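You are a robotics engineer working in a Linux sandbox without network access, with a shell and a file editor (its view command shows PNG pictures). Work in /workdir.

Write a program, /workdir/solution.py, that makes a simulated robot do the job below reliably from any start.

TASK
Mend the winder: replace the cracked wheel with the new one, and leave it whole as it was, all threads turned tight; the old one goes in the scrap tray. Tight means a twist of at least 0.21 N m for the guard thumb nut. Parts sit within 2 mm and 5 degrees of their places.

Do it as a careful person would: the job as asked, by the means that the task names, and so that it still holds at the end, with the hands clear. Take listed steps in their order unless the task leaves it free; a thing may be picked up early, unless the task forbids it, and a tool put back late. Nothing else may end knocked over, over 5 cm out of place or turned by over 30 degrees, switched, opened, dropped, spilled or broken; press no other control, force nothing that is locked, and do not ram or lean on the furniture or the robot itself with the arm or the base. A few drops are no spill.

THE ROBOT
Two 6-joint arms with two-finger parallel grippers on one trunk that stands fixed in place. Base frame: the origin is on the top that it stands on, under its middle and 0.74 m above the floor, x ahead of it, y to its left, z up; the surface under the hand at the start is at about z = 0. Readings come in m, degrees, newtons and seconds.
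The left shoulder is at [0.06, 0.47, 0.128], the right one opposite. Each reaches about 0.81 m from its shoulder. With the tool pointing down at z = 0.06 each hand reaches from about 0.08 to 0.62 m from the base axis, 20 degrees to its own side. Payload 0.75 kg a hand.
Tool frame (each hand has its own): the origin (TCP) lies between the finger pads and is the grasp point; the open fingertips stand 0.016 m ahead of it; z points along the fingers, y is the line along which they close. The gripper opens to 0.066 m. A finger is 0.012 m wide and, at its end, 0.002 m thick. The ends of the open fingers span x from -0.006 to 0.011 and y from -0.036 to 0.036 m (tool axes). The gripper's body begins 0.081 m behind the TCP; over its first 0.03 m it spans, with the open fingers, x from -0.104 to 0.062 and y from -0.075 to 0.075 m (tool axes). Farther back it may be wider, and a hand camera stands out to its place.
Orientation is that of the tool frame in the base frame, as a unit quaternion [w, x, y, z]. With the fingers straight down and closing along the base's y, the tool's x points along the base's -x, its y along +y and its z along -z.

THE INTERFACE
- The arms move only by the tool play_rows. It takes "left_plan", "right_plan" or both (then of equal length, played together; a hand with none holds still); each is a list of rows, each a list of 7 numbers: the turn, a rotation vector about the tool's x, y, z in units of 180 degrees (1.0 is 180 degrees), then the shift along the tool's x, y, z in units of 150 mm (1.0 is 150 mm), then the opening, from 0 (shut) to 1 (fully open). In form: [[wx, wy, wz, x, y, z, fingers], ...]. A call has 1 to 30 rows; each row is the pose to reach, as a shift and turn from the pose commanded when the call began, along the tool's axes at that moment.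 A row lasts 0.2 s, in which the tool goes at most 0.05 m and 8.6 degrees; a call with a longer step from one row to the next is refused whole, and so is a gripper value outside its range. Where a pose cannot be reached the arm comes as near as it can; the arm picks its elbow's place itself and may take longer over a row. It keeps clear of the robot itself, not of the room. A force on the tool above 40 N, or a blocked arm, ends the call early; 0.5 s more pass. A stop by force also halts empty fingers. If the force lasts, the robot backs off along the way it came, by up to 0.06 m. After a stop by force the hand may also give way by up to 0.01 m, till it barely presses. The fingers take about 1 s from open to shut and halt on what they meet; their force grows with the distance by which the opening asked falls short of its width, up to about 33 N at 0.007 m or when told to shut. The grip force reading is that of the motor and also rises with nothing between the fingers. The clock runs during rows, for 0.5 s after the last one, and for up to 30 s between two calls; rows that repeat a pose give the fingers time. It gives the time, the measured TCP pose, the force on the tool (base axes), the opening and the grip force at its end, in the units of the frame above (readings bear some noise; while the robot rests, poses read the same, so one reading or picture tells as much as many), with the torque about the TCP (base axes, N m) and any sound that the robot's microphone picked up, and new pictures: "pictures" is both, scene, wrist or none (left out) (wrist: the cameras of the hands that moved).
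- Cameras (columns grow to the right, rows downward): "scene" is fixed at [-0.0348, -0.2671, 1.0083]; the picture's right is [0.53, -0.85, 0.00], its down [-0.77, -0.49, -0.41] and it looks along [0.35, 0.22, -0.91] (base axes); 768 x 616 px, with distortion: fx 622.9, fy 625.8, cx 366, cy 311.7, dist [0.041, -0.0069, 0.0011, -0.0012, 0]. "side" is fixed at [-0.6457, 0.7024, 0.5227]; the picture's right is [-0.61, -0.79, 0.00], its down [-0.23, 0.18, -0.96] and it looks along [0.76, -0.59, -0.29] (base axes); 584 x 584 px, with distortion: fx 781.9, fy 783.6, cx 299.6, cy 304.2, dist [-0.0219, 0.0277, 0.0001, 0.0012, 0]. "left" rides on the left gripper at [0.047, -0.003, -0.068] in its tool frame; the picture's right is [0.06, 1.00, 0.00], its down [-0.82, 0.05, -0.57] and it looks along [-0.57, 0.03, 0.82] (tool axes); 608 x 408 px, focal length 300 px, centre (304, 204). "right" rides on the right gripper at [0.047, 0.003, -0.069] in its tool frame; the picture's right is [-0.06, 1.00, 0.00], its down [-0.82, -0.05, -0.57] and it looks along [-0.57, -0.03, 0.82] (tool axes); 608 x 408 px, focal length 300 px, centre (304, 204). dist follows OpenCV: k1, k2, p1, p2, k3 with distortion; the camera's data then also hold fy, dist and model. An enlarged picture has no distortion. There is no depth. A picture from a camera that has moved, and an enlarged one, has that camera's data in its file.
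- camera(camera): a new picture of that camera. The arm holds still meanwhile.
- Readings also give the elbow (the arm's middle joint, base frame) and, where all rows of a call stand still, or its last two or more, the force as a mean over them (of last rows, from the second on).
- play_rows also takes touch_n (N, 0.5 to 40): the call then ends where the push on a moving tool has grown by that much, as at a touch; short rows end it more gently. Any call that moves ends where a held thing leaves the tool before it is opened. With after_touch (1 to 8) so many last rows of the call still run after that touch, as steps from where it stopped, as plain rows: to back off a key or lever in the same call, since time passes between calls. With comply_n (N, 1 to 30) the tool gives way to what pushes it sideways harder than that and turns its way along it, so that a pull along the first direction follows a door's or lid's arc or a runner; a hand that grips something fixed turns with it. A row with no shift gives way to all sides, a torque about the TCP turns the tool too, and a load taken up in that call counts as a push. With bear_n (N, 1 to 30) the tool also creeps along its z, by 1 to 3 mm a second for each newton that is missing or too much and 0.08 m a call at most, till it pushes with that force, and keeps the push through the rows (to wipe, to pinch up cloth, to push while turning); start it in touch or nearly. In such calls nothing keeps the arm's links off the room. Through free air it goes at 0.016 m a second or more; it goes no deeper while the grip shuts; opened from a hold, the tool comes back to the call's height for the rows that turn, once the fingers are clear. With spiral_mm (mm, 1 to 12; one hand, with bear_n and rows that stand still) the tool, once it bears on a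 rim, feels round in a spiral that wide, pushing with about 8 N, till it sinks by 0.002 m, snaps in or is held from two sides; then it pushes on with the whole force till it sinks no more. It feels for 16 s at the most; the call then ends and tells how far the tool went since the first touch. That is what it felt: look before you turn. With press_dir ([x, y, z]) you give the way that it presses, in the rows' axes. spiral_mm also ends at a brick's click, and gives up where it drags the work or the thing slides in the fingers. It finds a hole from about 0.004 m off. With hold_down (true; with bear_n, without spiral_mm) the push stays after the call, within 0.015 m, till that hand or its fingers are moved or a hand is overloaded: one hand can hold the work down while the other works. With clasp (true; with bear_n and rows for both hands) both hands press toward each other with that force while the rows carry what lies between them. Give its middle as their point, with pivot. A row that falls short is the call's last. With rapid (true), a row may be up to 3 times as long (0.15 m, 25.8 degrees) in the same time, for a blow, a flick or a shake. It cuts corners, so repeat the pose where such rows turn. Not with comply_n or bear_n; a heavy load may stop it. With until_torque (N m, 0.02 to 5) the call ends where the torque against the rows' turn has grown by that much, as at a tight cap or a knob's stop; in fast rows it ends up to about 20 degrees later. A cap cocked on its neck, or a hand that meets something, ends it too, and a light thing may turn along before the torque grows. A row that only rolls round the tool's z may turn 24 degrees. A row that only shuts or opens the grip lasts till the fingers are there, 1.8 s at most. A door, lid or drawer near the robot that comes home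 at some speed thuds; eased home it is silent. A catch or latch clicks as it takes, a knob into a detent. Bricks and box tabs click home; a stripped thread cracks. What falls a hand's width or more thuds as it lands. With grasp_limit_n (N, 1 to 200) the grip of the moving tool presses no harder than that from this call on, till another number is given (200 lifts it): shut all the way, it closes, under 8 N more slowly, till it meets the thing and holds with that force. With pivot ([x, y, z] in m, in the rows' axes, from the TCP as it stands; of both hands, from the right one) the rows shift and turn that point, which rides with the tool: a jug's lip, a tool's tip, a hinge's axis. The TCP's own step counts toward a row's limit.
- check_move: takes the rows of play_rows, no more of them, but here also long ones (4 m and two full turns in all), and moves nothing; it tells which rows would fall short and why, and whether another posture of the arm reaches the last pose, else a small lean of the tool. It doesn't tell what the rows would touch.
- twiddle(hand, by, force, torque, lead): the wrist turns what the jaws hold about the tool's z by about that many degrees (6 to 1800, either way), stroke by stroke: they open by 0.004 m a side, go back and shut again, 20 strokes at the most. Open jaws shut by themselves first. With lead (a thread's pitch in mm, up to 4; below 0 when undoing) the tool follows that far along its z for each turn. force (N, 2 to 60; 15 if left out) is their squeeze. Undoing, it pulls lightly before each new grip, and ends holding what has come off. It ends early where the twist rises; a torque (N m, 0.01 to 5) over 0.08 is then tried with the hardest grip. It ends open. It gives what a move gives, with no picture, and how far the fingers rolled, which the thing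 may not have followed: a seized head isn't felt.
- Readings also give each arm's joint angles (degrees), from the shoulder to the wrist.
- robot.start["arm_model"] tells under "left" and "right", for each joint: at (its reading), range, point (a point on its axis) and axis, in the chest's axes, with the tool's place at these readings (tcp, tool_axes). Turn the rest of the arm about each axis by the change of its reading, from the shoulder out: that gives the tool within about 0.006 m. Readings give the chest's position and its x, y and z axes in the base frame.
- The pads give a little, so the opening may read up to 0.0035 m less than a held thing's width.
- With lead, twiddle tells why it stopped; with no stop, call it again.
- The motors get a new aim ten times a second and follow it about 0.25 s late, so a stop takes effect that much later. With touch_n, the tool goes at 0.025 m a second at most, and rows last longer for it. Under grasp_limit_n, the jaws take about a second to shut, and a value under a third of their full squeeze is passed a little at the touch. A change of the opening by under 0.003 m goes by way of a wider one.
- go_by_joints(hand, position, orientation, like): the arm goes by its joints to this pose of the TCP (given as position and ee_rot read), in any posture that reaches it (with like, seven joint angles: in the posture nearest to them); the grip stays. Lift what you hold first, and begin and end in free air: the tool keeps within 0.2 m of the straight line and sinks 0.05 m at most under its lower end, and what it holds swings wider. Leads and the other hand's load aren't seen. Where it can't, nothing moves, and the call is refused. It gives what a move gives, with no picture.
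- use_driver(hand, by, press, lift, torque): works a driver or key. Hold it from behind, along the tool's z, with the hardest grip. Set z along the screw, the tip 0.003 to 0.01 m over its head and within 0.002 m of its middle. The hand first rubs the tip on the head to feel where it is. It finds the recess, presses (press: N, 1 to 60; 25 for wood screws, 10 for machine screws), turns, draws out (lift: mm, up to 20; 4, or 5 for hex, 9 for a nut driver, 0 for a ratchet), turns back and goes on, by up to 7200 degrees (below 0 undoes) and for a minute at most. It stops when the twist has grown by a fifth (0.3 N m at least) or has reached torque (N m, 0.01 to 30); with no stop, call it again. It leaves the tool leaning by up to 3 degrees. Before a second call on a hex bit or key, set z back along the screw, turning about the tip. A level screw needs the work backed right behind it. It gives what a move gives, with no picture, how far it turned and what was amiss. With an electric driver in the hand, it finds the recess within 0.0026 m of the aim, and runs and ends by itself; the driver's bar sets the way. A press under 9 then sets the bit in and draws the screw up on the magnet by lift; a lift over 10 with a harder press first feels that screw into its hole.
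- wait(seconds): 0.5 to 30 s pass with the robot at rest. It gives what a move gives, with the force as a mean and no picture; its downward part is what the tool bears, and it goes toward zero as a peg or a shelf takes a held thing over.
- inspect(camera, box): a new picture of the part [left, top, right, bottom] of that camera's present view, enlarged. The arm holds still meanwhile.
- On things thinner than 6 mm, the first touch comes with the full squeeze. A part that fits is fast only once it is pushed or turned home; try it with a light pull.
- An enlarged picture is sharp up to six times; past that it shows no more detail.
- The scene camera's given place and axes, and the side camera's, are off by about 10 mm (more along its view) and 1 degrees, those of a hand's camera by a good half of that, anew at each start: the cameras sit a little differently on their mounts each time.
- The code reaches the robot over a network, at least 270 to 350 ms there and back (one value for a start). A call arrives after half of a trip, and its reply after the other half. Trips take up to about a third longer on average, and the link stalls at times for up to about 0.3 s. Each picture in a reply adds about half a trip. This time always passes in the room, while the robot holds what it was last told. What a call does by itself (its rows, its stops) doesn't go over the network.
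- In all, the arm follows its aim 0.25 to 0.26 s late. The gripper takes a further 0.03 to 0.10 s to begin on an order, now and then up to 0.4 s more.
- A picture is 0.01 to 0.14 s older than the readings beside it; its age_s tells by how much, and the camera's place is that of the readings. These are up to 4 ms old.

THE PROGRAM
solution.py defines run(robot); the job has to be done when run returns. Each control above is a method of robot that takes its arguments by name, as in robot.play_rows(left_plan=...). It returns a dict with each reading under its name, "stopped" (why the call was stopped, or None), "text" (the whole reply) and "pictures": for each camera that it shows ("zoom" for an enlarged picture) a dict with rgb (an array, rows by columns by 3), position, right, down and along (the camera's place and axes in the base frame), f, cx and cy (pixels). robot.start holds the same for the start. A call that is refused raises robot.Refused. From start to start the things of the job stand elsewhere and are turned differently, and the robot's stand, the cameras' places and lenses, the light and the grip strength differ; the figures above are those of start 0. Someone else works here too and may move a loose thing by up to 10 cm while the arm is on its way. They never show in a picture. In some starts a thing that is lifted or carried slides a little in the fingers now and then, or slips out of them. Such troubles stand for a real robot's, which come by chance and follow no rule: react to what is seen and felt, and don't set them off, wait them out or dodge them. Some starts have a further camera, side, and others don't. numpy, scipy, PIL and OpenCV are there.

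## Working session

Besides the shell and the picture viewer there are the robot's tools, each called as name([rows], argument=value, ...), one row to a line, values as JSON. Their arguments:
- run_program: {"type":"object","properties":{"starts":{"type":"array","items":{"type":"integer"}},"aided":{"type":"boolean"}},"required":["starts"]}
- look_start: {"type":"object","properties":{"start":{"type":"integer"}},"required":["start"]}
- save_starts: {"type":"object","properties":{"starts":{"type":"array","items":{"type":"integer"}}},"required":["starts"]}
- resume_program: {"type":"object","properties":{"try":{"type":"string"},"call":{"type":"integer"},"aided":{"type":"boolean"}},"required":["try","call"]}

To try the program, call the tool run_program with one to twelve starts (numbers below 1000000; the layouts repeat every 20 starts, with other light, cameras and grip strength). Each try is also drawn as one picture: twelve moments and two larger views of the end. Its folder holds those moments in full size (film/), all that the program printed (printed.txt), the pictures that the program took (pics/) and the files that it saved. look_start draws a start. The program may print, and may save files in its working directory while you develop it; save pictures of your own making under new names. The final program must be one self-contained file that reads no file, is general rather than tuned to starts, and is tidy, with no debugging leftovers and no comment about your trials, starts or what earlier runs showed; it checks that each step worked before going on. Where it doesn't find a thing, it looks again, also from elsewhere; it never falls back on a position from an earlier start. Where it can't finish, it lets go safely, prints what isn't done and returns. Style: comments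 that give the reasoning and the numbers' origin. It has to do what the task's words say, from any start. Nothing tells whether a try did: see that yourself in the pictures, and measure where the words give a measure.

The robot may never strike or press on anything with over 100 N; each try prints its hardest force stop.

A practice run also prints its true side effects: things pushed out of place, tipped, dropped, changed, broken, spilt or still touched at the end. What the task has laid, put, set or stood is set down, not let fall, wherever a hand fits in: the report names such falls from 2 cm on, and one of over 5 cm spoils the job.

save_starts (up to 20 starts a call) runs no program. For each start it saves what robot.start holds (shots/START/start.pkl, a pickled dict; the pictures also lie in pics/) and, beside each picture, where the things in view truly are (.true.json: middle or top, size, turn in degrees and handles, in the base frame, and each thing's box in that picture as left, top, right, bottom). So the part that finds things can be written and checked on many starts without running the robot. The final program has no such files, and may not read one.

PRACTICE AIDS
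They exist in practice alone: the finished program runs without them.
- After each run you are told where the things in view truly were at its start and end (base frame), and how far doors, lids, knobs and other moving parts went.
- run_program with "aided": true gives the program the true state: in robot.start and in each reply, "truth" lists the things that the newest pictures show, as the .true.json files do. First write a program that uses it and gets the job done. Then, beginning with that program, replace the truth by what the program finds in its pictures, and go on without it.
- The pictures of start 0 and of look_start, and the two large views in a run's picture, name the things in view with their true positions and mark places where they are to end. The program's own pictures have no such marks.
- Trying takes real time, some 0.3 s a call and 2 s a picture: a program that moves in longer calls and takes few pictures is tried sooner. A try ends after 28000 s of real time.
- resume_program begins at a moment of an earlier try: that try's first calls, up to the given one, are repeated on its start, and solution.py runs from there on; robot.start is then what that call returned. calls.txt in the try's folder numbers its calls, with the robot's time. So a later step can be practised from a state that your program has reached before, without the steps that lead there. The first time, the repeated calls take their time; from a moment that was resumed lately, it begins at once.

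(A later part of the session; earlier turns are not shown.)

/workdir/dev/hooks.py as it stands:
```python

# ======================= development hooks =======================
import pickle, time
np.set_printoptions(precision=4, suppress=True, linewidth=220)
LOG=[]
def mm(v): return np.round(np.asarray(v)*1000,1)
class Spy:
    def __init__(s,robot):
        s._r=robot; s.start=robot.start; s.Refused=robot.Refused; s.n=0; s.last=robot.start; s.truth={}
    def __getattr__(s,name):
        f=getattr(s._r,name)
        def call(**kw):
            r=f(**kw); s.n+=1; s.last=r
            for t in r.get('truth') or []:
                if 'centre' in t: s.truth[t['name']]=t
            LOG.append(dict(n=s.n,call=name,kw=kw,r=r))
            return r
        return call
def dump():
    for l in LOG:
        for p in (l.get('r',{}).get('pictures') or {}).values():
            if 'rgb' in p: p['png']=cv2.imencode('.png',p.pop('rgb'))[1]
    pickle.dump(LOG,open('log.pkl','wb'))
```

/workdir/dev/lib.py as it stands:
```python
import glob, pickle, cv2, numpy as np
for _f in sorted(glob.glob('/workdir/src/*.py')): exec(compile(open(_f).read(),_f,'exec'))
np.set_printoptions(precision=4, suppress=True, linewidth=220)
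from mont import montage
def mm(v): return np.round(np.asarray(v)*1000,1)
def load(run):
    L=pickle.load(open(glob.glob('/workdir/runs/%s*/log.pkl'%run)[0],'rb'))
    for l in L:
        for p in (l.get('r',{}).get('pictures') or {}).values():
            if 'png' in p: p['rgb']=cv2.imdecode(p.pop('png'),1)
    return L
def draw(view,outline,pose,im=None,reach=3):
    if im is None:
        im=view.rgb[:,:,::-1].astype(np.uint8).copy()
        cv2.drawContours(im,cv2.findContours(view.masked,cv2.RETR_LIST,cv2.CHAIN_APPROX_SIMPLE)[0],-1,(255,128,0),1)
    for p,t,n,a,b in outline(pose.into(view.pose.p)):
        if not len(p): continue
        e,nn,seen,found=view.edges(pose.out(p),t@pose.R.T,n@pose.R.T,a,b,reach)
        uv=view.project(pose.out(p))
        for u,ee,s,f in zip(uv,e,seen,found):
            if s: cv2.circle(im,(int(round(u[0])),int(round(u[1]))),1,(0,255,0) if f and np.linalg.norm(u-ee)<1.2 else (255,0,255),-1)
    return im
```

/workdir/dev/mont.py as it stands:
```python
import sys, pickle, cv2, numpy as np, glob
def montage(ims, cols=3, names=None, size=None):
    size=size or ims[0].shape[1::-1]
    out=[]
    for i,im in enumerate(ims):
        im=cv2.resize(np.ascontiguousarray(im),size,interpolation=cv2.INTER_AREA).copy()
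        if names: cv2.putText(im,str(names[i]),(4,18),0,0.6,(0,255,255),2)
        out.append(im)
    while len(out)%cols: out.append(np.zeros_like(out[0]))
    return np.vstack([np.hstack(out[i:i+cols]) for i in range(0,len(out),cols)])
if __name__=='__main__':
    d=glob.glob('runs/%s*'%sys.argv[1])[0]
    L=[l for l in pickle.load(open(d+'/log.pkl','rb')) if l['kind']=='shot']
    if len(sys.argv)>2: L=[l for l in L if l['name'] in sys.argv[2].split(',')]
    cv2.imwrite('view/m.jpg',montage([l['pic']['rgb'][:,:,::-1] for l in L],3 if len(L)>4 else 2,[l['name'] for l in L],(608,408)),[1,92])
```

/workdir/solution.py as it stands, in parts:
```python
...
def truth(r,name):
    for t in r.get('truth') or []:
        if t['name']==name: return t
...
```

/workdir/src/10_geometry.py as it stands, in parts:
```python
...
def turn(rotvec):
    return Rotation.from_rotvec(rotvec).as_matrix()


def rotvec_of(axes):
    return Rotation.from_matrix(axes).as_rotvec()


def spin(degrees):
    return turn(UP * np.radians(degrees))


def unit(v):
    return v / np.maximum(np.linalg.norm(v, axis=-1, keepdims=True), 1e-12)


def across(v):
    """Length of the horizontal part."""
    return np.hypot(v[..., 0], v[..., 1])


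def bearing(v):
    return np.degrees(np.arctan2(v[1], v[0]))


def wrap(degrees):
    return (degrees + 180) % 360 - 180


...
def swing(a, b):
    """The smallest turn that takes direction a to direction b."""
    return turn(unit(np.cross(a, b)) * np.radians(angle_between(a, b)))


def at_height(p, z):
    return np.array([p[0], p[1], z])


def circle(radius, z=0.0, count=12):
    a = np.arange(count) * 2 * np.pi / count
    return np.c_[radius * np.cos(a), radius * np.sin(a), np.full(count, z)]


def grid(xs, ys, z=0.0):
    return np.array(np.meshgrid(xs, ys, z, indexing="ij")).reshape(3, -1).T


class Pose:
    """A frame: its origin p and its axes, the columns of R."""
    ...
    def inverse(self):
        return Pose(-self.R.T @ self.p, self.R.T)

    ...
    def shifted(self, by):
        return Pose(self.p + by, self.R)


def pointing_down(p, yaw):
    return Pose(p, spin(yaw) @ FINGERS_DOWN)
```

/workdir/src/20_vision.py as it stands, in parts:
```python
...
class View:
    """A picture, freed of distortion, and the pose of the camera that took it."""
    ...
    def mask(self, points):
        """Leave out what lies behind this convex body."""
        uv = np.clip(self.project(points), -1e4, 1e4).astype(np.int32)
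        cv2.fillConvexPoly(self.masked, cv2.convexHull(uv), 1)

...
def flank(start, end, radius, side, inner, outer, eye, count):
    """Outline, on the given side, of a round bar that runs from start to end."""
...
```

View /workdir/view/m.jpg

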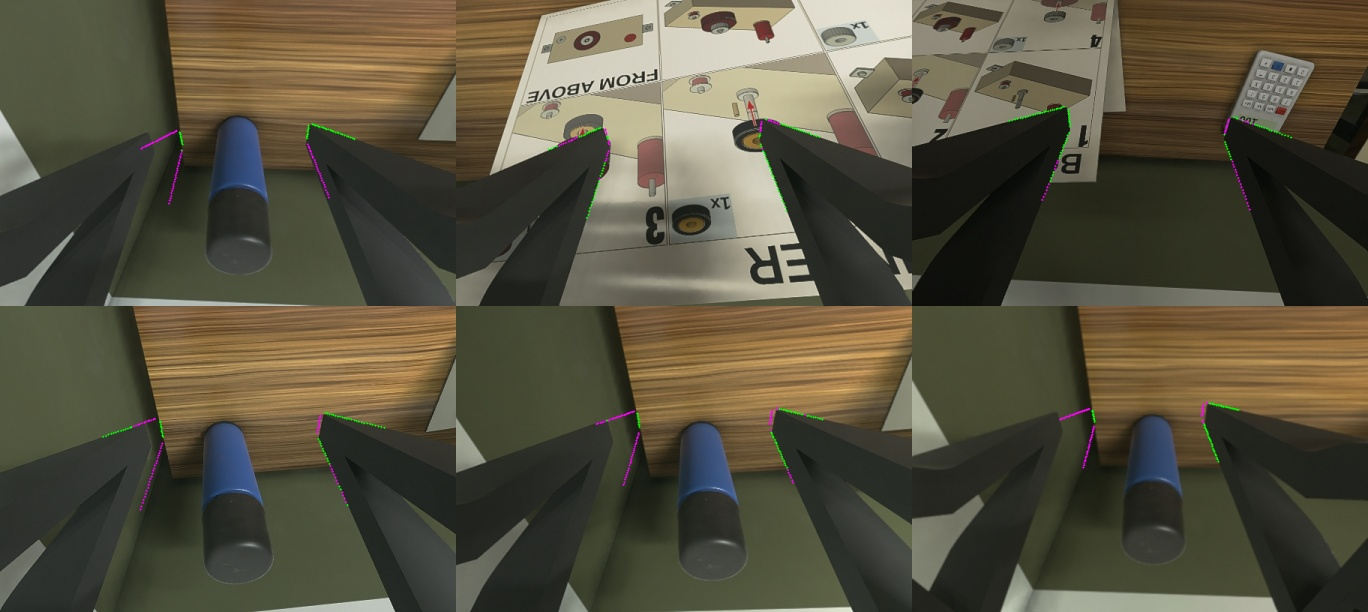

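```bash
cd /workdir; cat > src/30_things.py <<'E'
# ---------------------------------------------------------------- the things
# Sizes are measured from enlarged pictures. The winder's frame lies on the
# bench under the spindle, with y toward the spool and x toward the leaflet.

BODY_X, BODY_Y, BODY_TOP, BODY_ROUNDING = (-0.0475, 0.0475), (-0.0798, 0.120), 0.0472, 0.009
SPOOL, SPOOL_RADIUS, SPOOL_TOP = (0.020, 0.0951), 0.0119, 0.0866
BOBBIN, BOBBIN_RADIUS, BOBBIN_TOP = (-0.020, -0.062), 0.0099, 0.0627
SPINDLE_TIP = 0.092


def winder_outline(eye):
    """The body's rounded upper edges, the spool and the bobbin."""
    r = BODY_ROUNDING
    (x0, x1), (y0, y1), z = np.add(BODY_X, (r, -r)), np.add(BODY_Y, (r, -r)), BODY_TOP - r
    stretches = []
    for start, end, side, count in (((x0, y0, z), (x0, y1, z), (-1, 0, 0), 50),
                                    ((x1, y0, z), (x1, y1, z), (1, 0, 0), 50),
                                    ((x0, y0, z), (x1, y0, z), (0, -1, 0), 25),
                                    ((x0, y1, z), (x1, y1, z), (0, 1, 0), 25)):
        if (eye - start) @ side < r:  # else the wall below this edge shows, and hides its outline
            stretches.append(flank(start, end, r, side + 0.2 * UP, cream, wood, eye, count))
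    sideways = np.cross(UP, eye - [*SPOOL, 0])
    if across(sideways) > 0.03:
        stretches += [flank((*SPOOL, 0.054), (*SPOOL, 0.084), SPOOL_RADIUS, side, red, but(red), eye, 10)
                      for side in (sideways, -sideways)]
    return stretches + [rim(SPOOL_RADIUS, SPOOL_TOP, red, but(red), eye, SPOOL, 36),
                        rim(BOBBIN_RADIUS, BOBBIN_TOP, steel, but(steel), eye, BOBBIN, 36)]


def border(xs, ys, z, grow):
    """Points round a rectangle that is grown by that much."""
    (x0, x1), (y0, y1) = np.add(xs, (-grow, grow)), np.add(ys, (-grow, grow))
    return np.vstack([grid((x0, x1), np.linspace(y0, y1, 9), z), grid(np.linspace(x0, x1, 6)[1:-1], (y0, y1), z)])


WINDER_MARKS = [(cream, border(BODY_X, BODY_Y, BODY_TOP, -0.007)),
                (but(cream), border(BODY_X, BODY_Y, 0.02, 0.012))]
SPOOL_MARK = (red, circle(0.008, SPOOL_TOP, 8) + [*SPOOL, 0])


class Part:
    """A round part of the stack. Its frame lies in the middle of its top face."""

    def __init__(self, name, radius, height, seat, marks, outline):
        self.name, self.radius, self.height = name, radius, height
        self.seated_top = seat + height
        self.marks, self.outline = marks, outline
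        self.pose = None  # where it was last seen or left

    def hull(self, margin=0.001):
        return np.vstack([circle(self.radius + margin, z, 24) for z in (margin, -self.height)])


def make_nut():
    return Part("thumb nut", 0.0155, 0.0145, 0.072,
                [(steel, np.vstack([circle(0.008), circle(0.0125)])), (but(steel), circle(0.0205, -0.004, 16))],
                lambda eye: [rim(0.0152, -0.0004, steel, but(steel))])


def make_guard():
    return Part("guard", 0.029, 0.026, 0.046,
                [(red, np.vstack([circle(0.021), circle(0.026)])), (but(red), circle(0.037, -0.008, 16))],
                lambda eye: [rim(0.029, -0.0005, red, but(red), eye if across(eye) > 0.059 else None, count=90)])


def make_wheel(name):
    return Part(name, 0.019, 0.013, 0.050,
                [(black, circle(0.016)), (yellow, circle(0.009)), (but(black), circle(0.027, -0.005, 16))],
                lambda eye: [rim(0.0127, 0.0, yellow, black), rim(0.019, -0.001, black, but(black), eye)])

E
cat > src/40_arm.py <<'E'
# ---------------------------------------------------------------- an arm

FULL_OPENING = 0.066
FINGERTIP = 0.016     # ahead of the TCP
WRIST = 0.200         # behind the TCP; this and the next from robot.start["arm_model"]
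STRETCH = 0.606       # shoulder to wrist with a straight elbow


def finger_edges(opening, side):
    """Tip corner and upward direction of a finger's front and back edge, in the tool frame."""
    flip, gap = np.array([1, side, 1]), np.array([0, opening / 2, 0])
    return ((gap + [0.0080, 0.0003, 0.0172]) * flip, flip * [0.160, 0.545, -1],
            (gap + [-0.0019, 0.0, 0.0156]) * flip, flip * [-0.366, 0.105, -1])


def fingers_outline(opening):
    stretches = []
    for side in (-1, 1):
        front, up_front, back, up_back = finger_edges(opening, side)
        for start, end, outward, count in (
                (front + 0.002 * up_front, front + 0.022 * up_front, (1, side, 0), 25),
                (back + 0.002 * up_back, back + 0.030 * up_back, (0, -side, 0), 25),
                (0.85 * front + 0.15 * back, 0.15 * front + 0.85 * back, (0, -side, 0.3), 10)):
            stretches.append((np.linspace(start, end, count), np.tile(unit(end - start), (count, 1)),
                              np.tile(outward, (count, 1)), black, but(black)))
    return lambda eye: stretches


def finger_hull(opening, side):
    """A finger is a wedge: 11 mm wide at its tip, 60 by 30 mm at its root."""
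    return np.vstack([grid((-0.003, 0.009), side * (opening / 2 + np.array([-0.0005, 0.003])), 0.0175),
                      grid((-0.028, 0.028), side * (opening / 2 + np.array([0.004, 0.033])), -0.045)])


class Arm:
    """One arm. Poses given to and by it are true ones, as far as its camera has shown.

    The motors' readings are off by millimetres and degrees, but by the same
    amount in the same posture. That error is measured against things in view.
    """

    def __init__(self, robot, side):
        self.robot, self.side = robot, side
        self.shoulder = np.add(robot.start["chest position"], robot.start["arm_model"][side]["point"][1])
        self.note(robot.start)
        self.aim = self.read  # what the motors are told
        self.grip = 1.0
        self.mount = self.read.inverse() @ View(robot.start["pictures"][side]).pose
        self.calibrated = False
        self.shift_error, self.turn_error = np.zeros(3), np.zeros(3)

    def note(self, reply):
        w, x, y, z = reply[self.side + "_ee_rot"]
        self.read = Pose(reply[self.side + "_position"], Rotation.from_quat([x, y, z, w]).as_matrix())
        self.opening = reply[self.side + "_opening"]
        self.reply = reply
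        return reply

    # The turn error comes from the arm's joints, so it swings round with the arm.
    def heading(self, p):
        return bearing(p - self.shoulder)

    @property
    def tool(self):
        error = turn(spin(self.heading(self.read.p)) @ self.turn_error)
        return Pose(self.read.p + self.shift_error, error @ self.read.R)

    def reading_for(self, pose):
        p = pose.p - self.shift_error
        return Pose(p, turn(spin(self.heading(p)) @ self.turn_error).T @ pose.R)

    def correct(self, true):
        """Take this as the tool's true pose at the present readings."""
        self.shift_error = true.p - self.read.p
        self.turn_error = spin(-self.heading(self.read.p)) @ rotvec_of(true.R @ self.read.R.T)

    def slack(self, pose):
        """By how much the arm could stretch farther than this pose needs."""
        return STRETCH - np.linalg.norm(pose.out([0, 0, -WRIST]) - self.shoulder)

    def roll(self, pose):
        """The last joint's angle, which must stay within 175 degrees either way."""
        return wrap(bearing(np.cross(pose.R[:, 1], UP)) - self.heading(pose.p))

    def look(self, box=None):
        """A picture from the hand's camera, with the fingers masked; box enlarges a part."""
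        if box is None:
            picture = self.robot.camera(camera=self.side)["pictures"][self.side]
        else:
            picture = self.robot.inspect(camera=self.side, box=[int(b) for b in box])["pictures"]["zoom"]
        view = View(picture)
        view.pose = self.tool @ self.mount
        if self.calibrated:
            for side in (-1, 1):
                view.mask(self.tool.out(finger_hull(self.opening, side)))
        return view

    def calibrate(self):
        """Find where the camera sits on the hand, from how it sees the empty fingers."""
        view = self.look()
        view.pose = self.mount
        fingers, share = view.fit(fingers_outline(self.opening), Pose(), 0.006, 0.6, reach=48)
        if share > 0.75 and np.linalg.norm(fingers.p) < 0.025:
            self.mount = fingers.inverse() @ self.mount
            self.calibrated = True
        return self.calibrated

    def play(self, aims, **options):
        """Send the motors through these aims, one a row. Tells whether all rows ran."""
        for first in range(0, len(aims), 30):
            steps = [self.aim.inverse() @ aim for aim in aims[first:first + 30]]
            rows = [[*(rotvec_of(s.R) / np.pi).tolist(), *(s.p / 0.15).tolist(), self.grip] for s in steps]
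            reply = self.note(self.robot.play_rows(**{self.side + "_plan": rows}, **options))
            if reply["stopped"]:
                self.aim = self.read
                return False
            self.aim = aims[first + len(rows) - 1]
        return True

    def line(self, start, end, step):
        """Poses from start to end; the tool rolls the way that its last joint allows."""
        yaw = (self.heading(end.p) + self.roll(end)) - (self.heading(start.p) + self.roll(start))
        lean = rotvec_of(spin(-yaw) @ end.R @ start.R.T)
        count = int(max(np.linalg.norm(end.p - start.p) / step, (abs(yaw) + np.degrees(np.linalg.norm(lean))) / 8)) + 1
        return [Pose(start.p + k * (end.p - start.p), spin(k * yaw) @ turn(k * lean) @ start.R)
                for k in np.arange(1, count + 1) / count]

    def go(self, *poses, step=0.025, **options):
        aims = [self.aim]
        for pose in poses:
            aims += self.line(aims[-1], self.reading_for(pose), step)
        return self.play(aims[1:], **options)

    def nudge(self, pose, step=0.006, **options):
        """Move the aim by what is still missing, which makes up for sag and friction."""
        now = self.tool
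        aim = Pose(self.aim.p + pose.p - now.p, pose.R @ now.R.T @ self.aim.R)
        return self.play(self.line(self.aim, aim, step), **options)

    def set_opening(self, opening, **options):
        self.grip = float(np.clip(opening / FULL_OPENING, 0, 1))
        self.play([self.aim], **options)

E
cat > dev/build.sh <<'E'
#!/bin/bash
# usage: build.sh [experiment file]
cd /workdir; cat src/*.py > solution.py
if [ -n "$1" ]; then cat dev/hooks.py $@ >> solution.py; fi
python3 -m py_compile solution.py
E
chmod +x dev/build.sh
cat > dev/exp_common.py <<'E'
def sight(a,W,top=None,reach=12,doubt=(.002,1)):
    v=a.look()
    def outline(eye):
        out=winder_outline(eye)
        if top is not None:
            lift=UP*top.seated_top
            out+=[(p+lift,t,n,i,o) for p,t,n,i,o in top.outline(eye-lift)]
        return out
    got,share=v.fit(outline,W,*doubt,reach=reach)
    before=a.tool
    if share>.3: a.correct(W@got.inverse()@a.tool)
    print('sight n',a.robot.n,'share %.2f'%share,'moved',mm(a.tool.p-before.p),np.round(np.degrees(rotvec_of(a.tool.R@before.R.T)),2),'E',mm(a.shift_error),np.round(np.degrees(a.turn_error),2),'tool',mm(a.tool.p-W.p))
def show(a,tag,goal):
    r=a.reply
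    print('%-8s'%tag,'n',a.robot.n,'t',r['time'],'err',mm(a.tool.p-goal.p),np.round(np.degrees(rotvec_of(a.tool.R@goal.R.T)),1),'aim-read',mm(a.aim.p-a.read.p),'F',r[a.side+'_force'],'M',r[a.side+'_moment'],'open',a.opening,r[a.side+'_grip_force'],r['stopped'] or '')
def glide(a,goal,n=3,step=0.004):
    while a.tool.p[2]-goal.p[2]>step*1.3:
        g=Pose(at_height(goal.p,a.tool.p[2]-step),goal.R); a.nudge(g); show(a,'glide',g)
    for i in range(n):
        a.nudge(goal); show(a,'settle',goal)
        if across(a.tool.p-goal.p)<.0004 and abs(a.tool.p[2]-goal.p[2])<.001: break
def extra(r): return [l for l in r['text'].split('\n') if not l.startswith(('left_','right_','chest','time'))]
E
cat > dev/exp1.py <<'E'
def run(robot):
    robot=Spy(robot)
    try: main(robot)
    finally: dump()
def main(robot):
    th={t['name']:t for t in robot.start['truth'] if 'centre' in t}
    W=Pose(at_height(th['wheel guard']['centre'],0))
    a=Arm(robot,'left'); nut,guard,wheel=make_nut(),make_guard(),make_wheel('old')
    P=lambda z,d=(0,0): pointing_down(W.p+[*d,z],-30)
    a.go(P(.17)); a.set_opening(.05); a.set_opening(.066); print('cal',a.calibrate(),mm(a.mount.p))
    sight(a,W,guard,48,(.01,4)); a.go(P(.125)); sight(a,W,guard)
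    a.set_opening(.045)
    a.go(P(.11)); glide(a,P(.0905)); sight(a,W,guard); glide(a,P(.0905))
    a.look([152,82,456,286])
    a.set_opening(0); show(a,'shut',P(.0905)); a.look(); a.look([152,82,456,286])
    for i in range(4):
        r=a.note(robot.twiddle(hand='left',by=-1800,force=30,lead=-1.25)); print(extra(r)); show(a,'twiddle',P(.0905)); a.aim=a.read
        robot.camera(camera='scene'); a.look(); print(robot.truth['guard thumb nut'])
        if a.opening<.031: break
E
dev/build.sh dev/exp_common.py dev/exp1.py
```

```text
(no output)
```

run_program(starts=[0], aided=true)

```text
start 0: the program ran to its end; ended at 310 s after 36 calls; force stops 0; side effects: none; picture: runs/007_start0/film.png
truly, at the start (base frame, m): new wheel middle [0.298, 0.292, 0.007], turned 17.0 degrees; wheel guard middle [0.295, 0.08, 0.059], turned -90.0 degrees; guard thumb nut middle [0.295, 0.08, 0.079], turned -90.0 degrees; scrap tray top [0.275, -0.16, 0.004], turned -90.0 degrees; leaflet middle [0.547, 0.097, 0.133], turned -87.0 degrees; flask cup middle [0.615, -0.46, 0.232], turned -90.0 degrees; vacuum flask middle [0.615, -0.46, 0.127], turned -90.0 degrees; scrap tray middle [0.275, -0.16, 0.013], turned -90.0 degrees
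truly, at the end (base frame, m): new wheel middle [0.298, 0.292, 0.007], turned 17.0 degrees; wheel guard middle [0.295, 0.08, 0.059], turned -90.0 degrees; guard thumb nut middle [0.295, 0.08, 0.087], turned 100.0 degrees; scrap tray top [0.275, -0.16, 0.004], turned -90.0 degrees; leaflet middle [0.547, 0.097, 0.133], turned -87.0 degrees; scrap tray middle [0.275, -0.16, 0.013], turned -90.0 degrees; flask cup middle [0.615, -0.46, 0.232], turned -90.0 degrees; vacuum flask middle [0.615, -0.46, 0.127], turned -90.0 degrees
, -1.2, 2.4] M [0.15, 0.02, -0.01] open 0.045 0.0 
glide    n 14 t 15.3 err [ 0.1 -0.  -1.3] [-0.2  0.1 -0.1] aim-read [-0.1  1.7 -3.6] F [0.6, -2.0, 2.3] M [0.1, 0.1, 0.01] open 0.045 0.1 
settle   n 15 t 16.4 err [1.  0.9 2.1] [-0.  -0.3 -0.1] aim-read [-1.1  0.8 -5.6] F [1.4, -0.9, 2.3] M [0.08, 0.12, 0.03] open 0.045 0.0 
settle   n 16 t 17.5 err [ 0.  -0.1 -0.5] [-0.3 -0.   0.1] aim-read [-1.1  0.9 -5.1] F [0.2, -1.2, 1.6] M [0.13, 0.06, -0.01] open 0.045 0.0 
sight n 17 share 0.80 moved [-0.1 -0.2  0.4] [-0.08 -0.32  0.25] E [-3.9 -2.6  0.2] [-1.57 -1.59  1.63] tool [-0.1 -0.3 90.4]
settle   n 18 t 19.1 err [-0.5  0.6 -2.7] [0.2 0.  0.4] aim-read [-0.7  0.3 -2.3] F [-1.4, 4.1, 0.7] M [-0.18, -0.07, 0.03] open 0.045 0.1 
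settle   n 19 t 20.1 err [-1.2  1.6 -1.5] [0.6 0.2 0.2] aim-read [ 0.5 -1.2 -0.8] F [-4.1, 6.3, -1.0] M [-0.13, -0.08, -0.01] open 0.045 0.0 
settle   n 20 t 21.2 err [-0.9  1.2 -1.1] [ 0.6  0.1 -0.3] aim-read [ 1.3 -2.4  0.3] F [-4.0, 5.6, -0.3] M [0.07, 0.07, 0.03] open 0.045 0.1 
shut     n 22 t 23.1 err [-0.7  0.5 -0.6] [ 0.5  0.2 -0.6] aim-read [ 1.1 -1.7 -0.2] F [-2.4, 4.9, 2.9] M [-0.12, 0.04, -0.01] open 0.0281 32.8 
['fingers rolled: -661.0', 'strokes: 6']
twiddle  n 25 t 89.7 err [ 0.3 -0.3 -0.1] [  1.2   0.2 118.5] aim-read [ 0.1 -0.9 -0.7] F [0.8, -2.6, 1.7] M [0.12, 0.12, 0.0] open 0.0648 0.0 
{'name': 'guard thumb nut', 'centre': [0.295, 0.08, 0.082], 'size': [0.029, 0.029, 0.015], 'yaw': -151.0, 'tilt': 0, 'foot_top_z': [0.074, 0.089]}
['fingers rolled: -526.0', 'strokes: 5']
twiddle  n 28 t 159.8 err [-0.2  1.  -0.5] [  2.6  -0.7 133.3] aim-read [ 0.5 -1.3  0.4] F [-1.9, 3.2, -0.5] M [-0.12, -0.09, 0.01] open 0.0657 0.1 
{'name': 'guard thumb nut', 'centre': [0.295, 0.08, 0.084], 'size': [0.029, 0.029, 0.015], 'yaw': 14.0, 'tilt': 0, 'foot_top_z': [0.076, 0.091]}
['fingers rolled: -531.0', 'strokes: 5']
twiddle  n 31 t 238.3 err [ 0.1 -0.4  4.4] [  3.2  -0.5 124.4] aim-read [-0.3  1.4 -4.9] F [-0.2, -0.3, 0.0] M [-0.06, -0.06, 0.0] open 0.0657 0.1 
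{'name': 'guard thumb nut', 'centre': [0.295, 0.08, 0.085], 'size': [0.029, 0.029, 0.015], 'yaw': -175.0, 'tilt': 0, 'foot_top_z': [0.078, 0.093]}
['fingers rolled: -642.0', 'strokes: 6']
twiddle  n 34 t 309.3 err [0.1 0.1 7. ] [  3.9  -0.5 126.5] aim-read [ 0.  -0.5 -2.6] F [-1.8, 3.6, -1.0] M [-0.11, -0.08, 0.01] open 0.044 0.0 
{'name': 'guard thumb nut', 'centre': [0.295, 0.08, 0.087], 'size': [0.029, 0.029, 0.015], 'yaw': 100.0, 'tilt': 0, 'foot_top_z': [0.079, 0.094]}
```

```bash
cd /workdir; head -20 runs/007*/printed.txt
```

```text
cal True [ 47.7  -3.7 -71.1]
sight n 5 share 0.88 moved [-3.9 -2.8  0.7] [-2.29  0.71  1.29] E [-3.9 -2.8  0.7] [-1.79 -1.59  1.29] tool [ -3.3  -0.  171.3]
sight n 7 share 0.91 moved [ 0.1  0.4 -0.9] [0.2  0.14 0.08] E [-3.8 -2.4 -0.2] [-1.8  -1.34  1.38] tool [  2.1   1.6 130.3]
glide    n 10 t 11.1 err [-0.3 -0.9 -0.1] [-0.  -0.3 -0.1] aim-read [-2.1  0.1 -5.2] F [0.3, -1.3, 2.9] M [0.11, 0.09, -0.02] open 0.045 0.0 
glide    n 11 t 12.2 err [-0.4 -0.4  0.5] [-0.1 -0.3 -0.1] aim-read [-1.7  0.5 -5.7] F [0.4, -1.7, 2.4] M [0.11, 0.09, -0.02] open 0.045 0.1 
glide    n 12 t 13.2 err [-1.4 -0.8 -0.9] [ 0.1  0.2 -0.1] aim-read [-0.3  1.3 -4.8] F [0.1, -0.3, 2.5] M [0.13, 0.02, 0.0] open 0.045 0.1 
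glide    n 13 t 14.3 err [-0.3 -0.4  0.1] [ 0.1  0.2 -0.1] aim-read [-0.   1.7 -4.9] F [1.0, -1.2, 2.4] M [0.15, 0.02, -0.01] open 0.045 0.0 
glide    n 14 t 15.3 err [ 0.1 -0.  -1.3] [-0.2  0.1 -0.1] aim-read [-0.1  1.7 -3.6] F [0.6, -2.0, 2.3] M [0.1, 0.1, 0.01] open 0.045 0.1 
settle   n 15 t 16.4 err [1.  0.9 2.1] [-0.  -0.3 -0.1] aim-read [-1.1  0.8 -5.6] F [1.4, -0.9, 2.3] M [0.08, 0.12, 0.03] open 0.045 0.0 
settle   n 16 t 17.5 err [ 0.  -0.1 -0.5] [-0.3 -0.   0.1] aim-read [-1.1  0.9 -5.1] F [0.2, -1.2, 1.6] M [0.13, 0.06, -0.01] open 0.045 0.0 
sight n 17 share 0.80 moved [-0.1 -0.2  0.4] [-0.08 -0.32  0.25] E [-3.9 -2.6  0.2] [-1.57 -1.59  1.63] tool [-0.1 -0.3 90.4]
settle   n 18 t 19.1 err [-0.5  0.6 -2.7] [0.2 0.  0.4] aim-read [-0.7  0.3 -2.3] F [-1.4, 4.1, 0.7] M [-0.18, -0.07, 0.03] open 0.045 0.1 
settle   n 19 t 20.1 err [-1.2  1.6 -1.5] [0.6 0.2 0.2] aim-read [ 0.5 -1.2 -0.8] F [-4.1, 6.3, -1.0] M [-0.13, -0.08, -0.01] open 0.045 0.0 
settle   n 20 t 21.2 err [-0.9  1.2 -1.1] [ 0.6  0.1 -0.3] aim-read [ 1.3 -2.4  0.3] F [-4.0, 5.6, -0.3] M [0.07, 0.07, 0.03] open 0.045 0.1 
shut     n 22 t 23.1 err [-0.7  0.5 -0.6] [ 0.5  0.2 -0.6] aim-read [ 1.1 -1.7 -0.2] F [-2.4, 4.9, 2.9] M [-0.12, 0.04, -0.01] open 0.0281 32.8 
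['fingers rolled: -661.0', 'strokes: 6']
twiddle  n 25 t 89.7 err [ 0.3 -0.3 -0.1] [  1.2   0.2 118.5] aim-read [ 0.1 -0.9 -0.7] F [0.8, -2.6, 1.7] M [0.12, 0.12, 0.0] open 0.0648 0.0 
{'name': 'guard thumb nut', 'centre': [0.295, 0.08, 0.082], 'size': [0.029, 0.029, 0.015], 'yaw': -151.0, 'tilt': 0, 'foot_top_z': [0.074, 0.089]}
['fingers rolled: -526.0', 'strokes: 5']
twiddle  n 28 t 159.8 err [-0.2  1.  -0.5] [  2.6  -0.7 133.3] aim-read [ 0.5 -1.3  0.4] F [-1.9, 3.2, -0.5] M [-0.12, -0.09, 0.01] open 0.0657 0.1 
```

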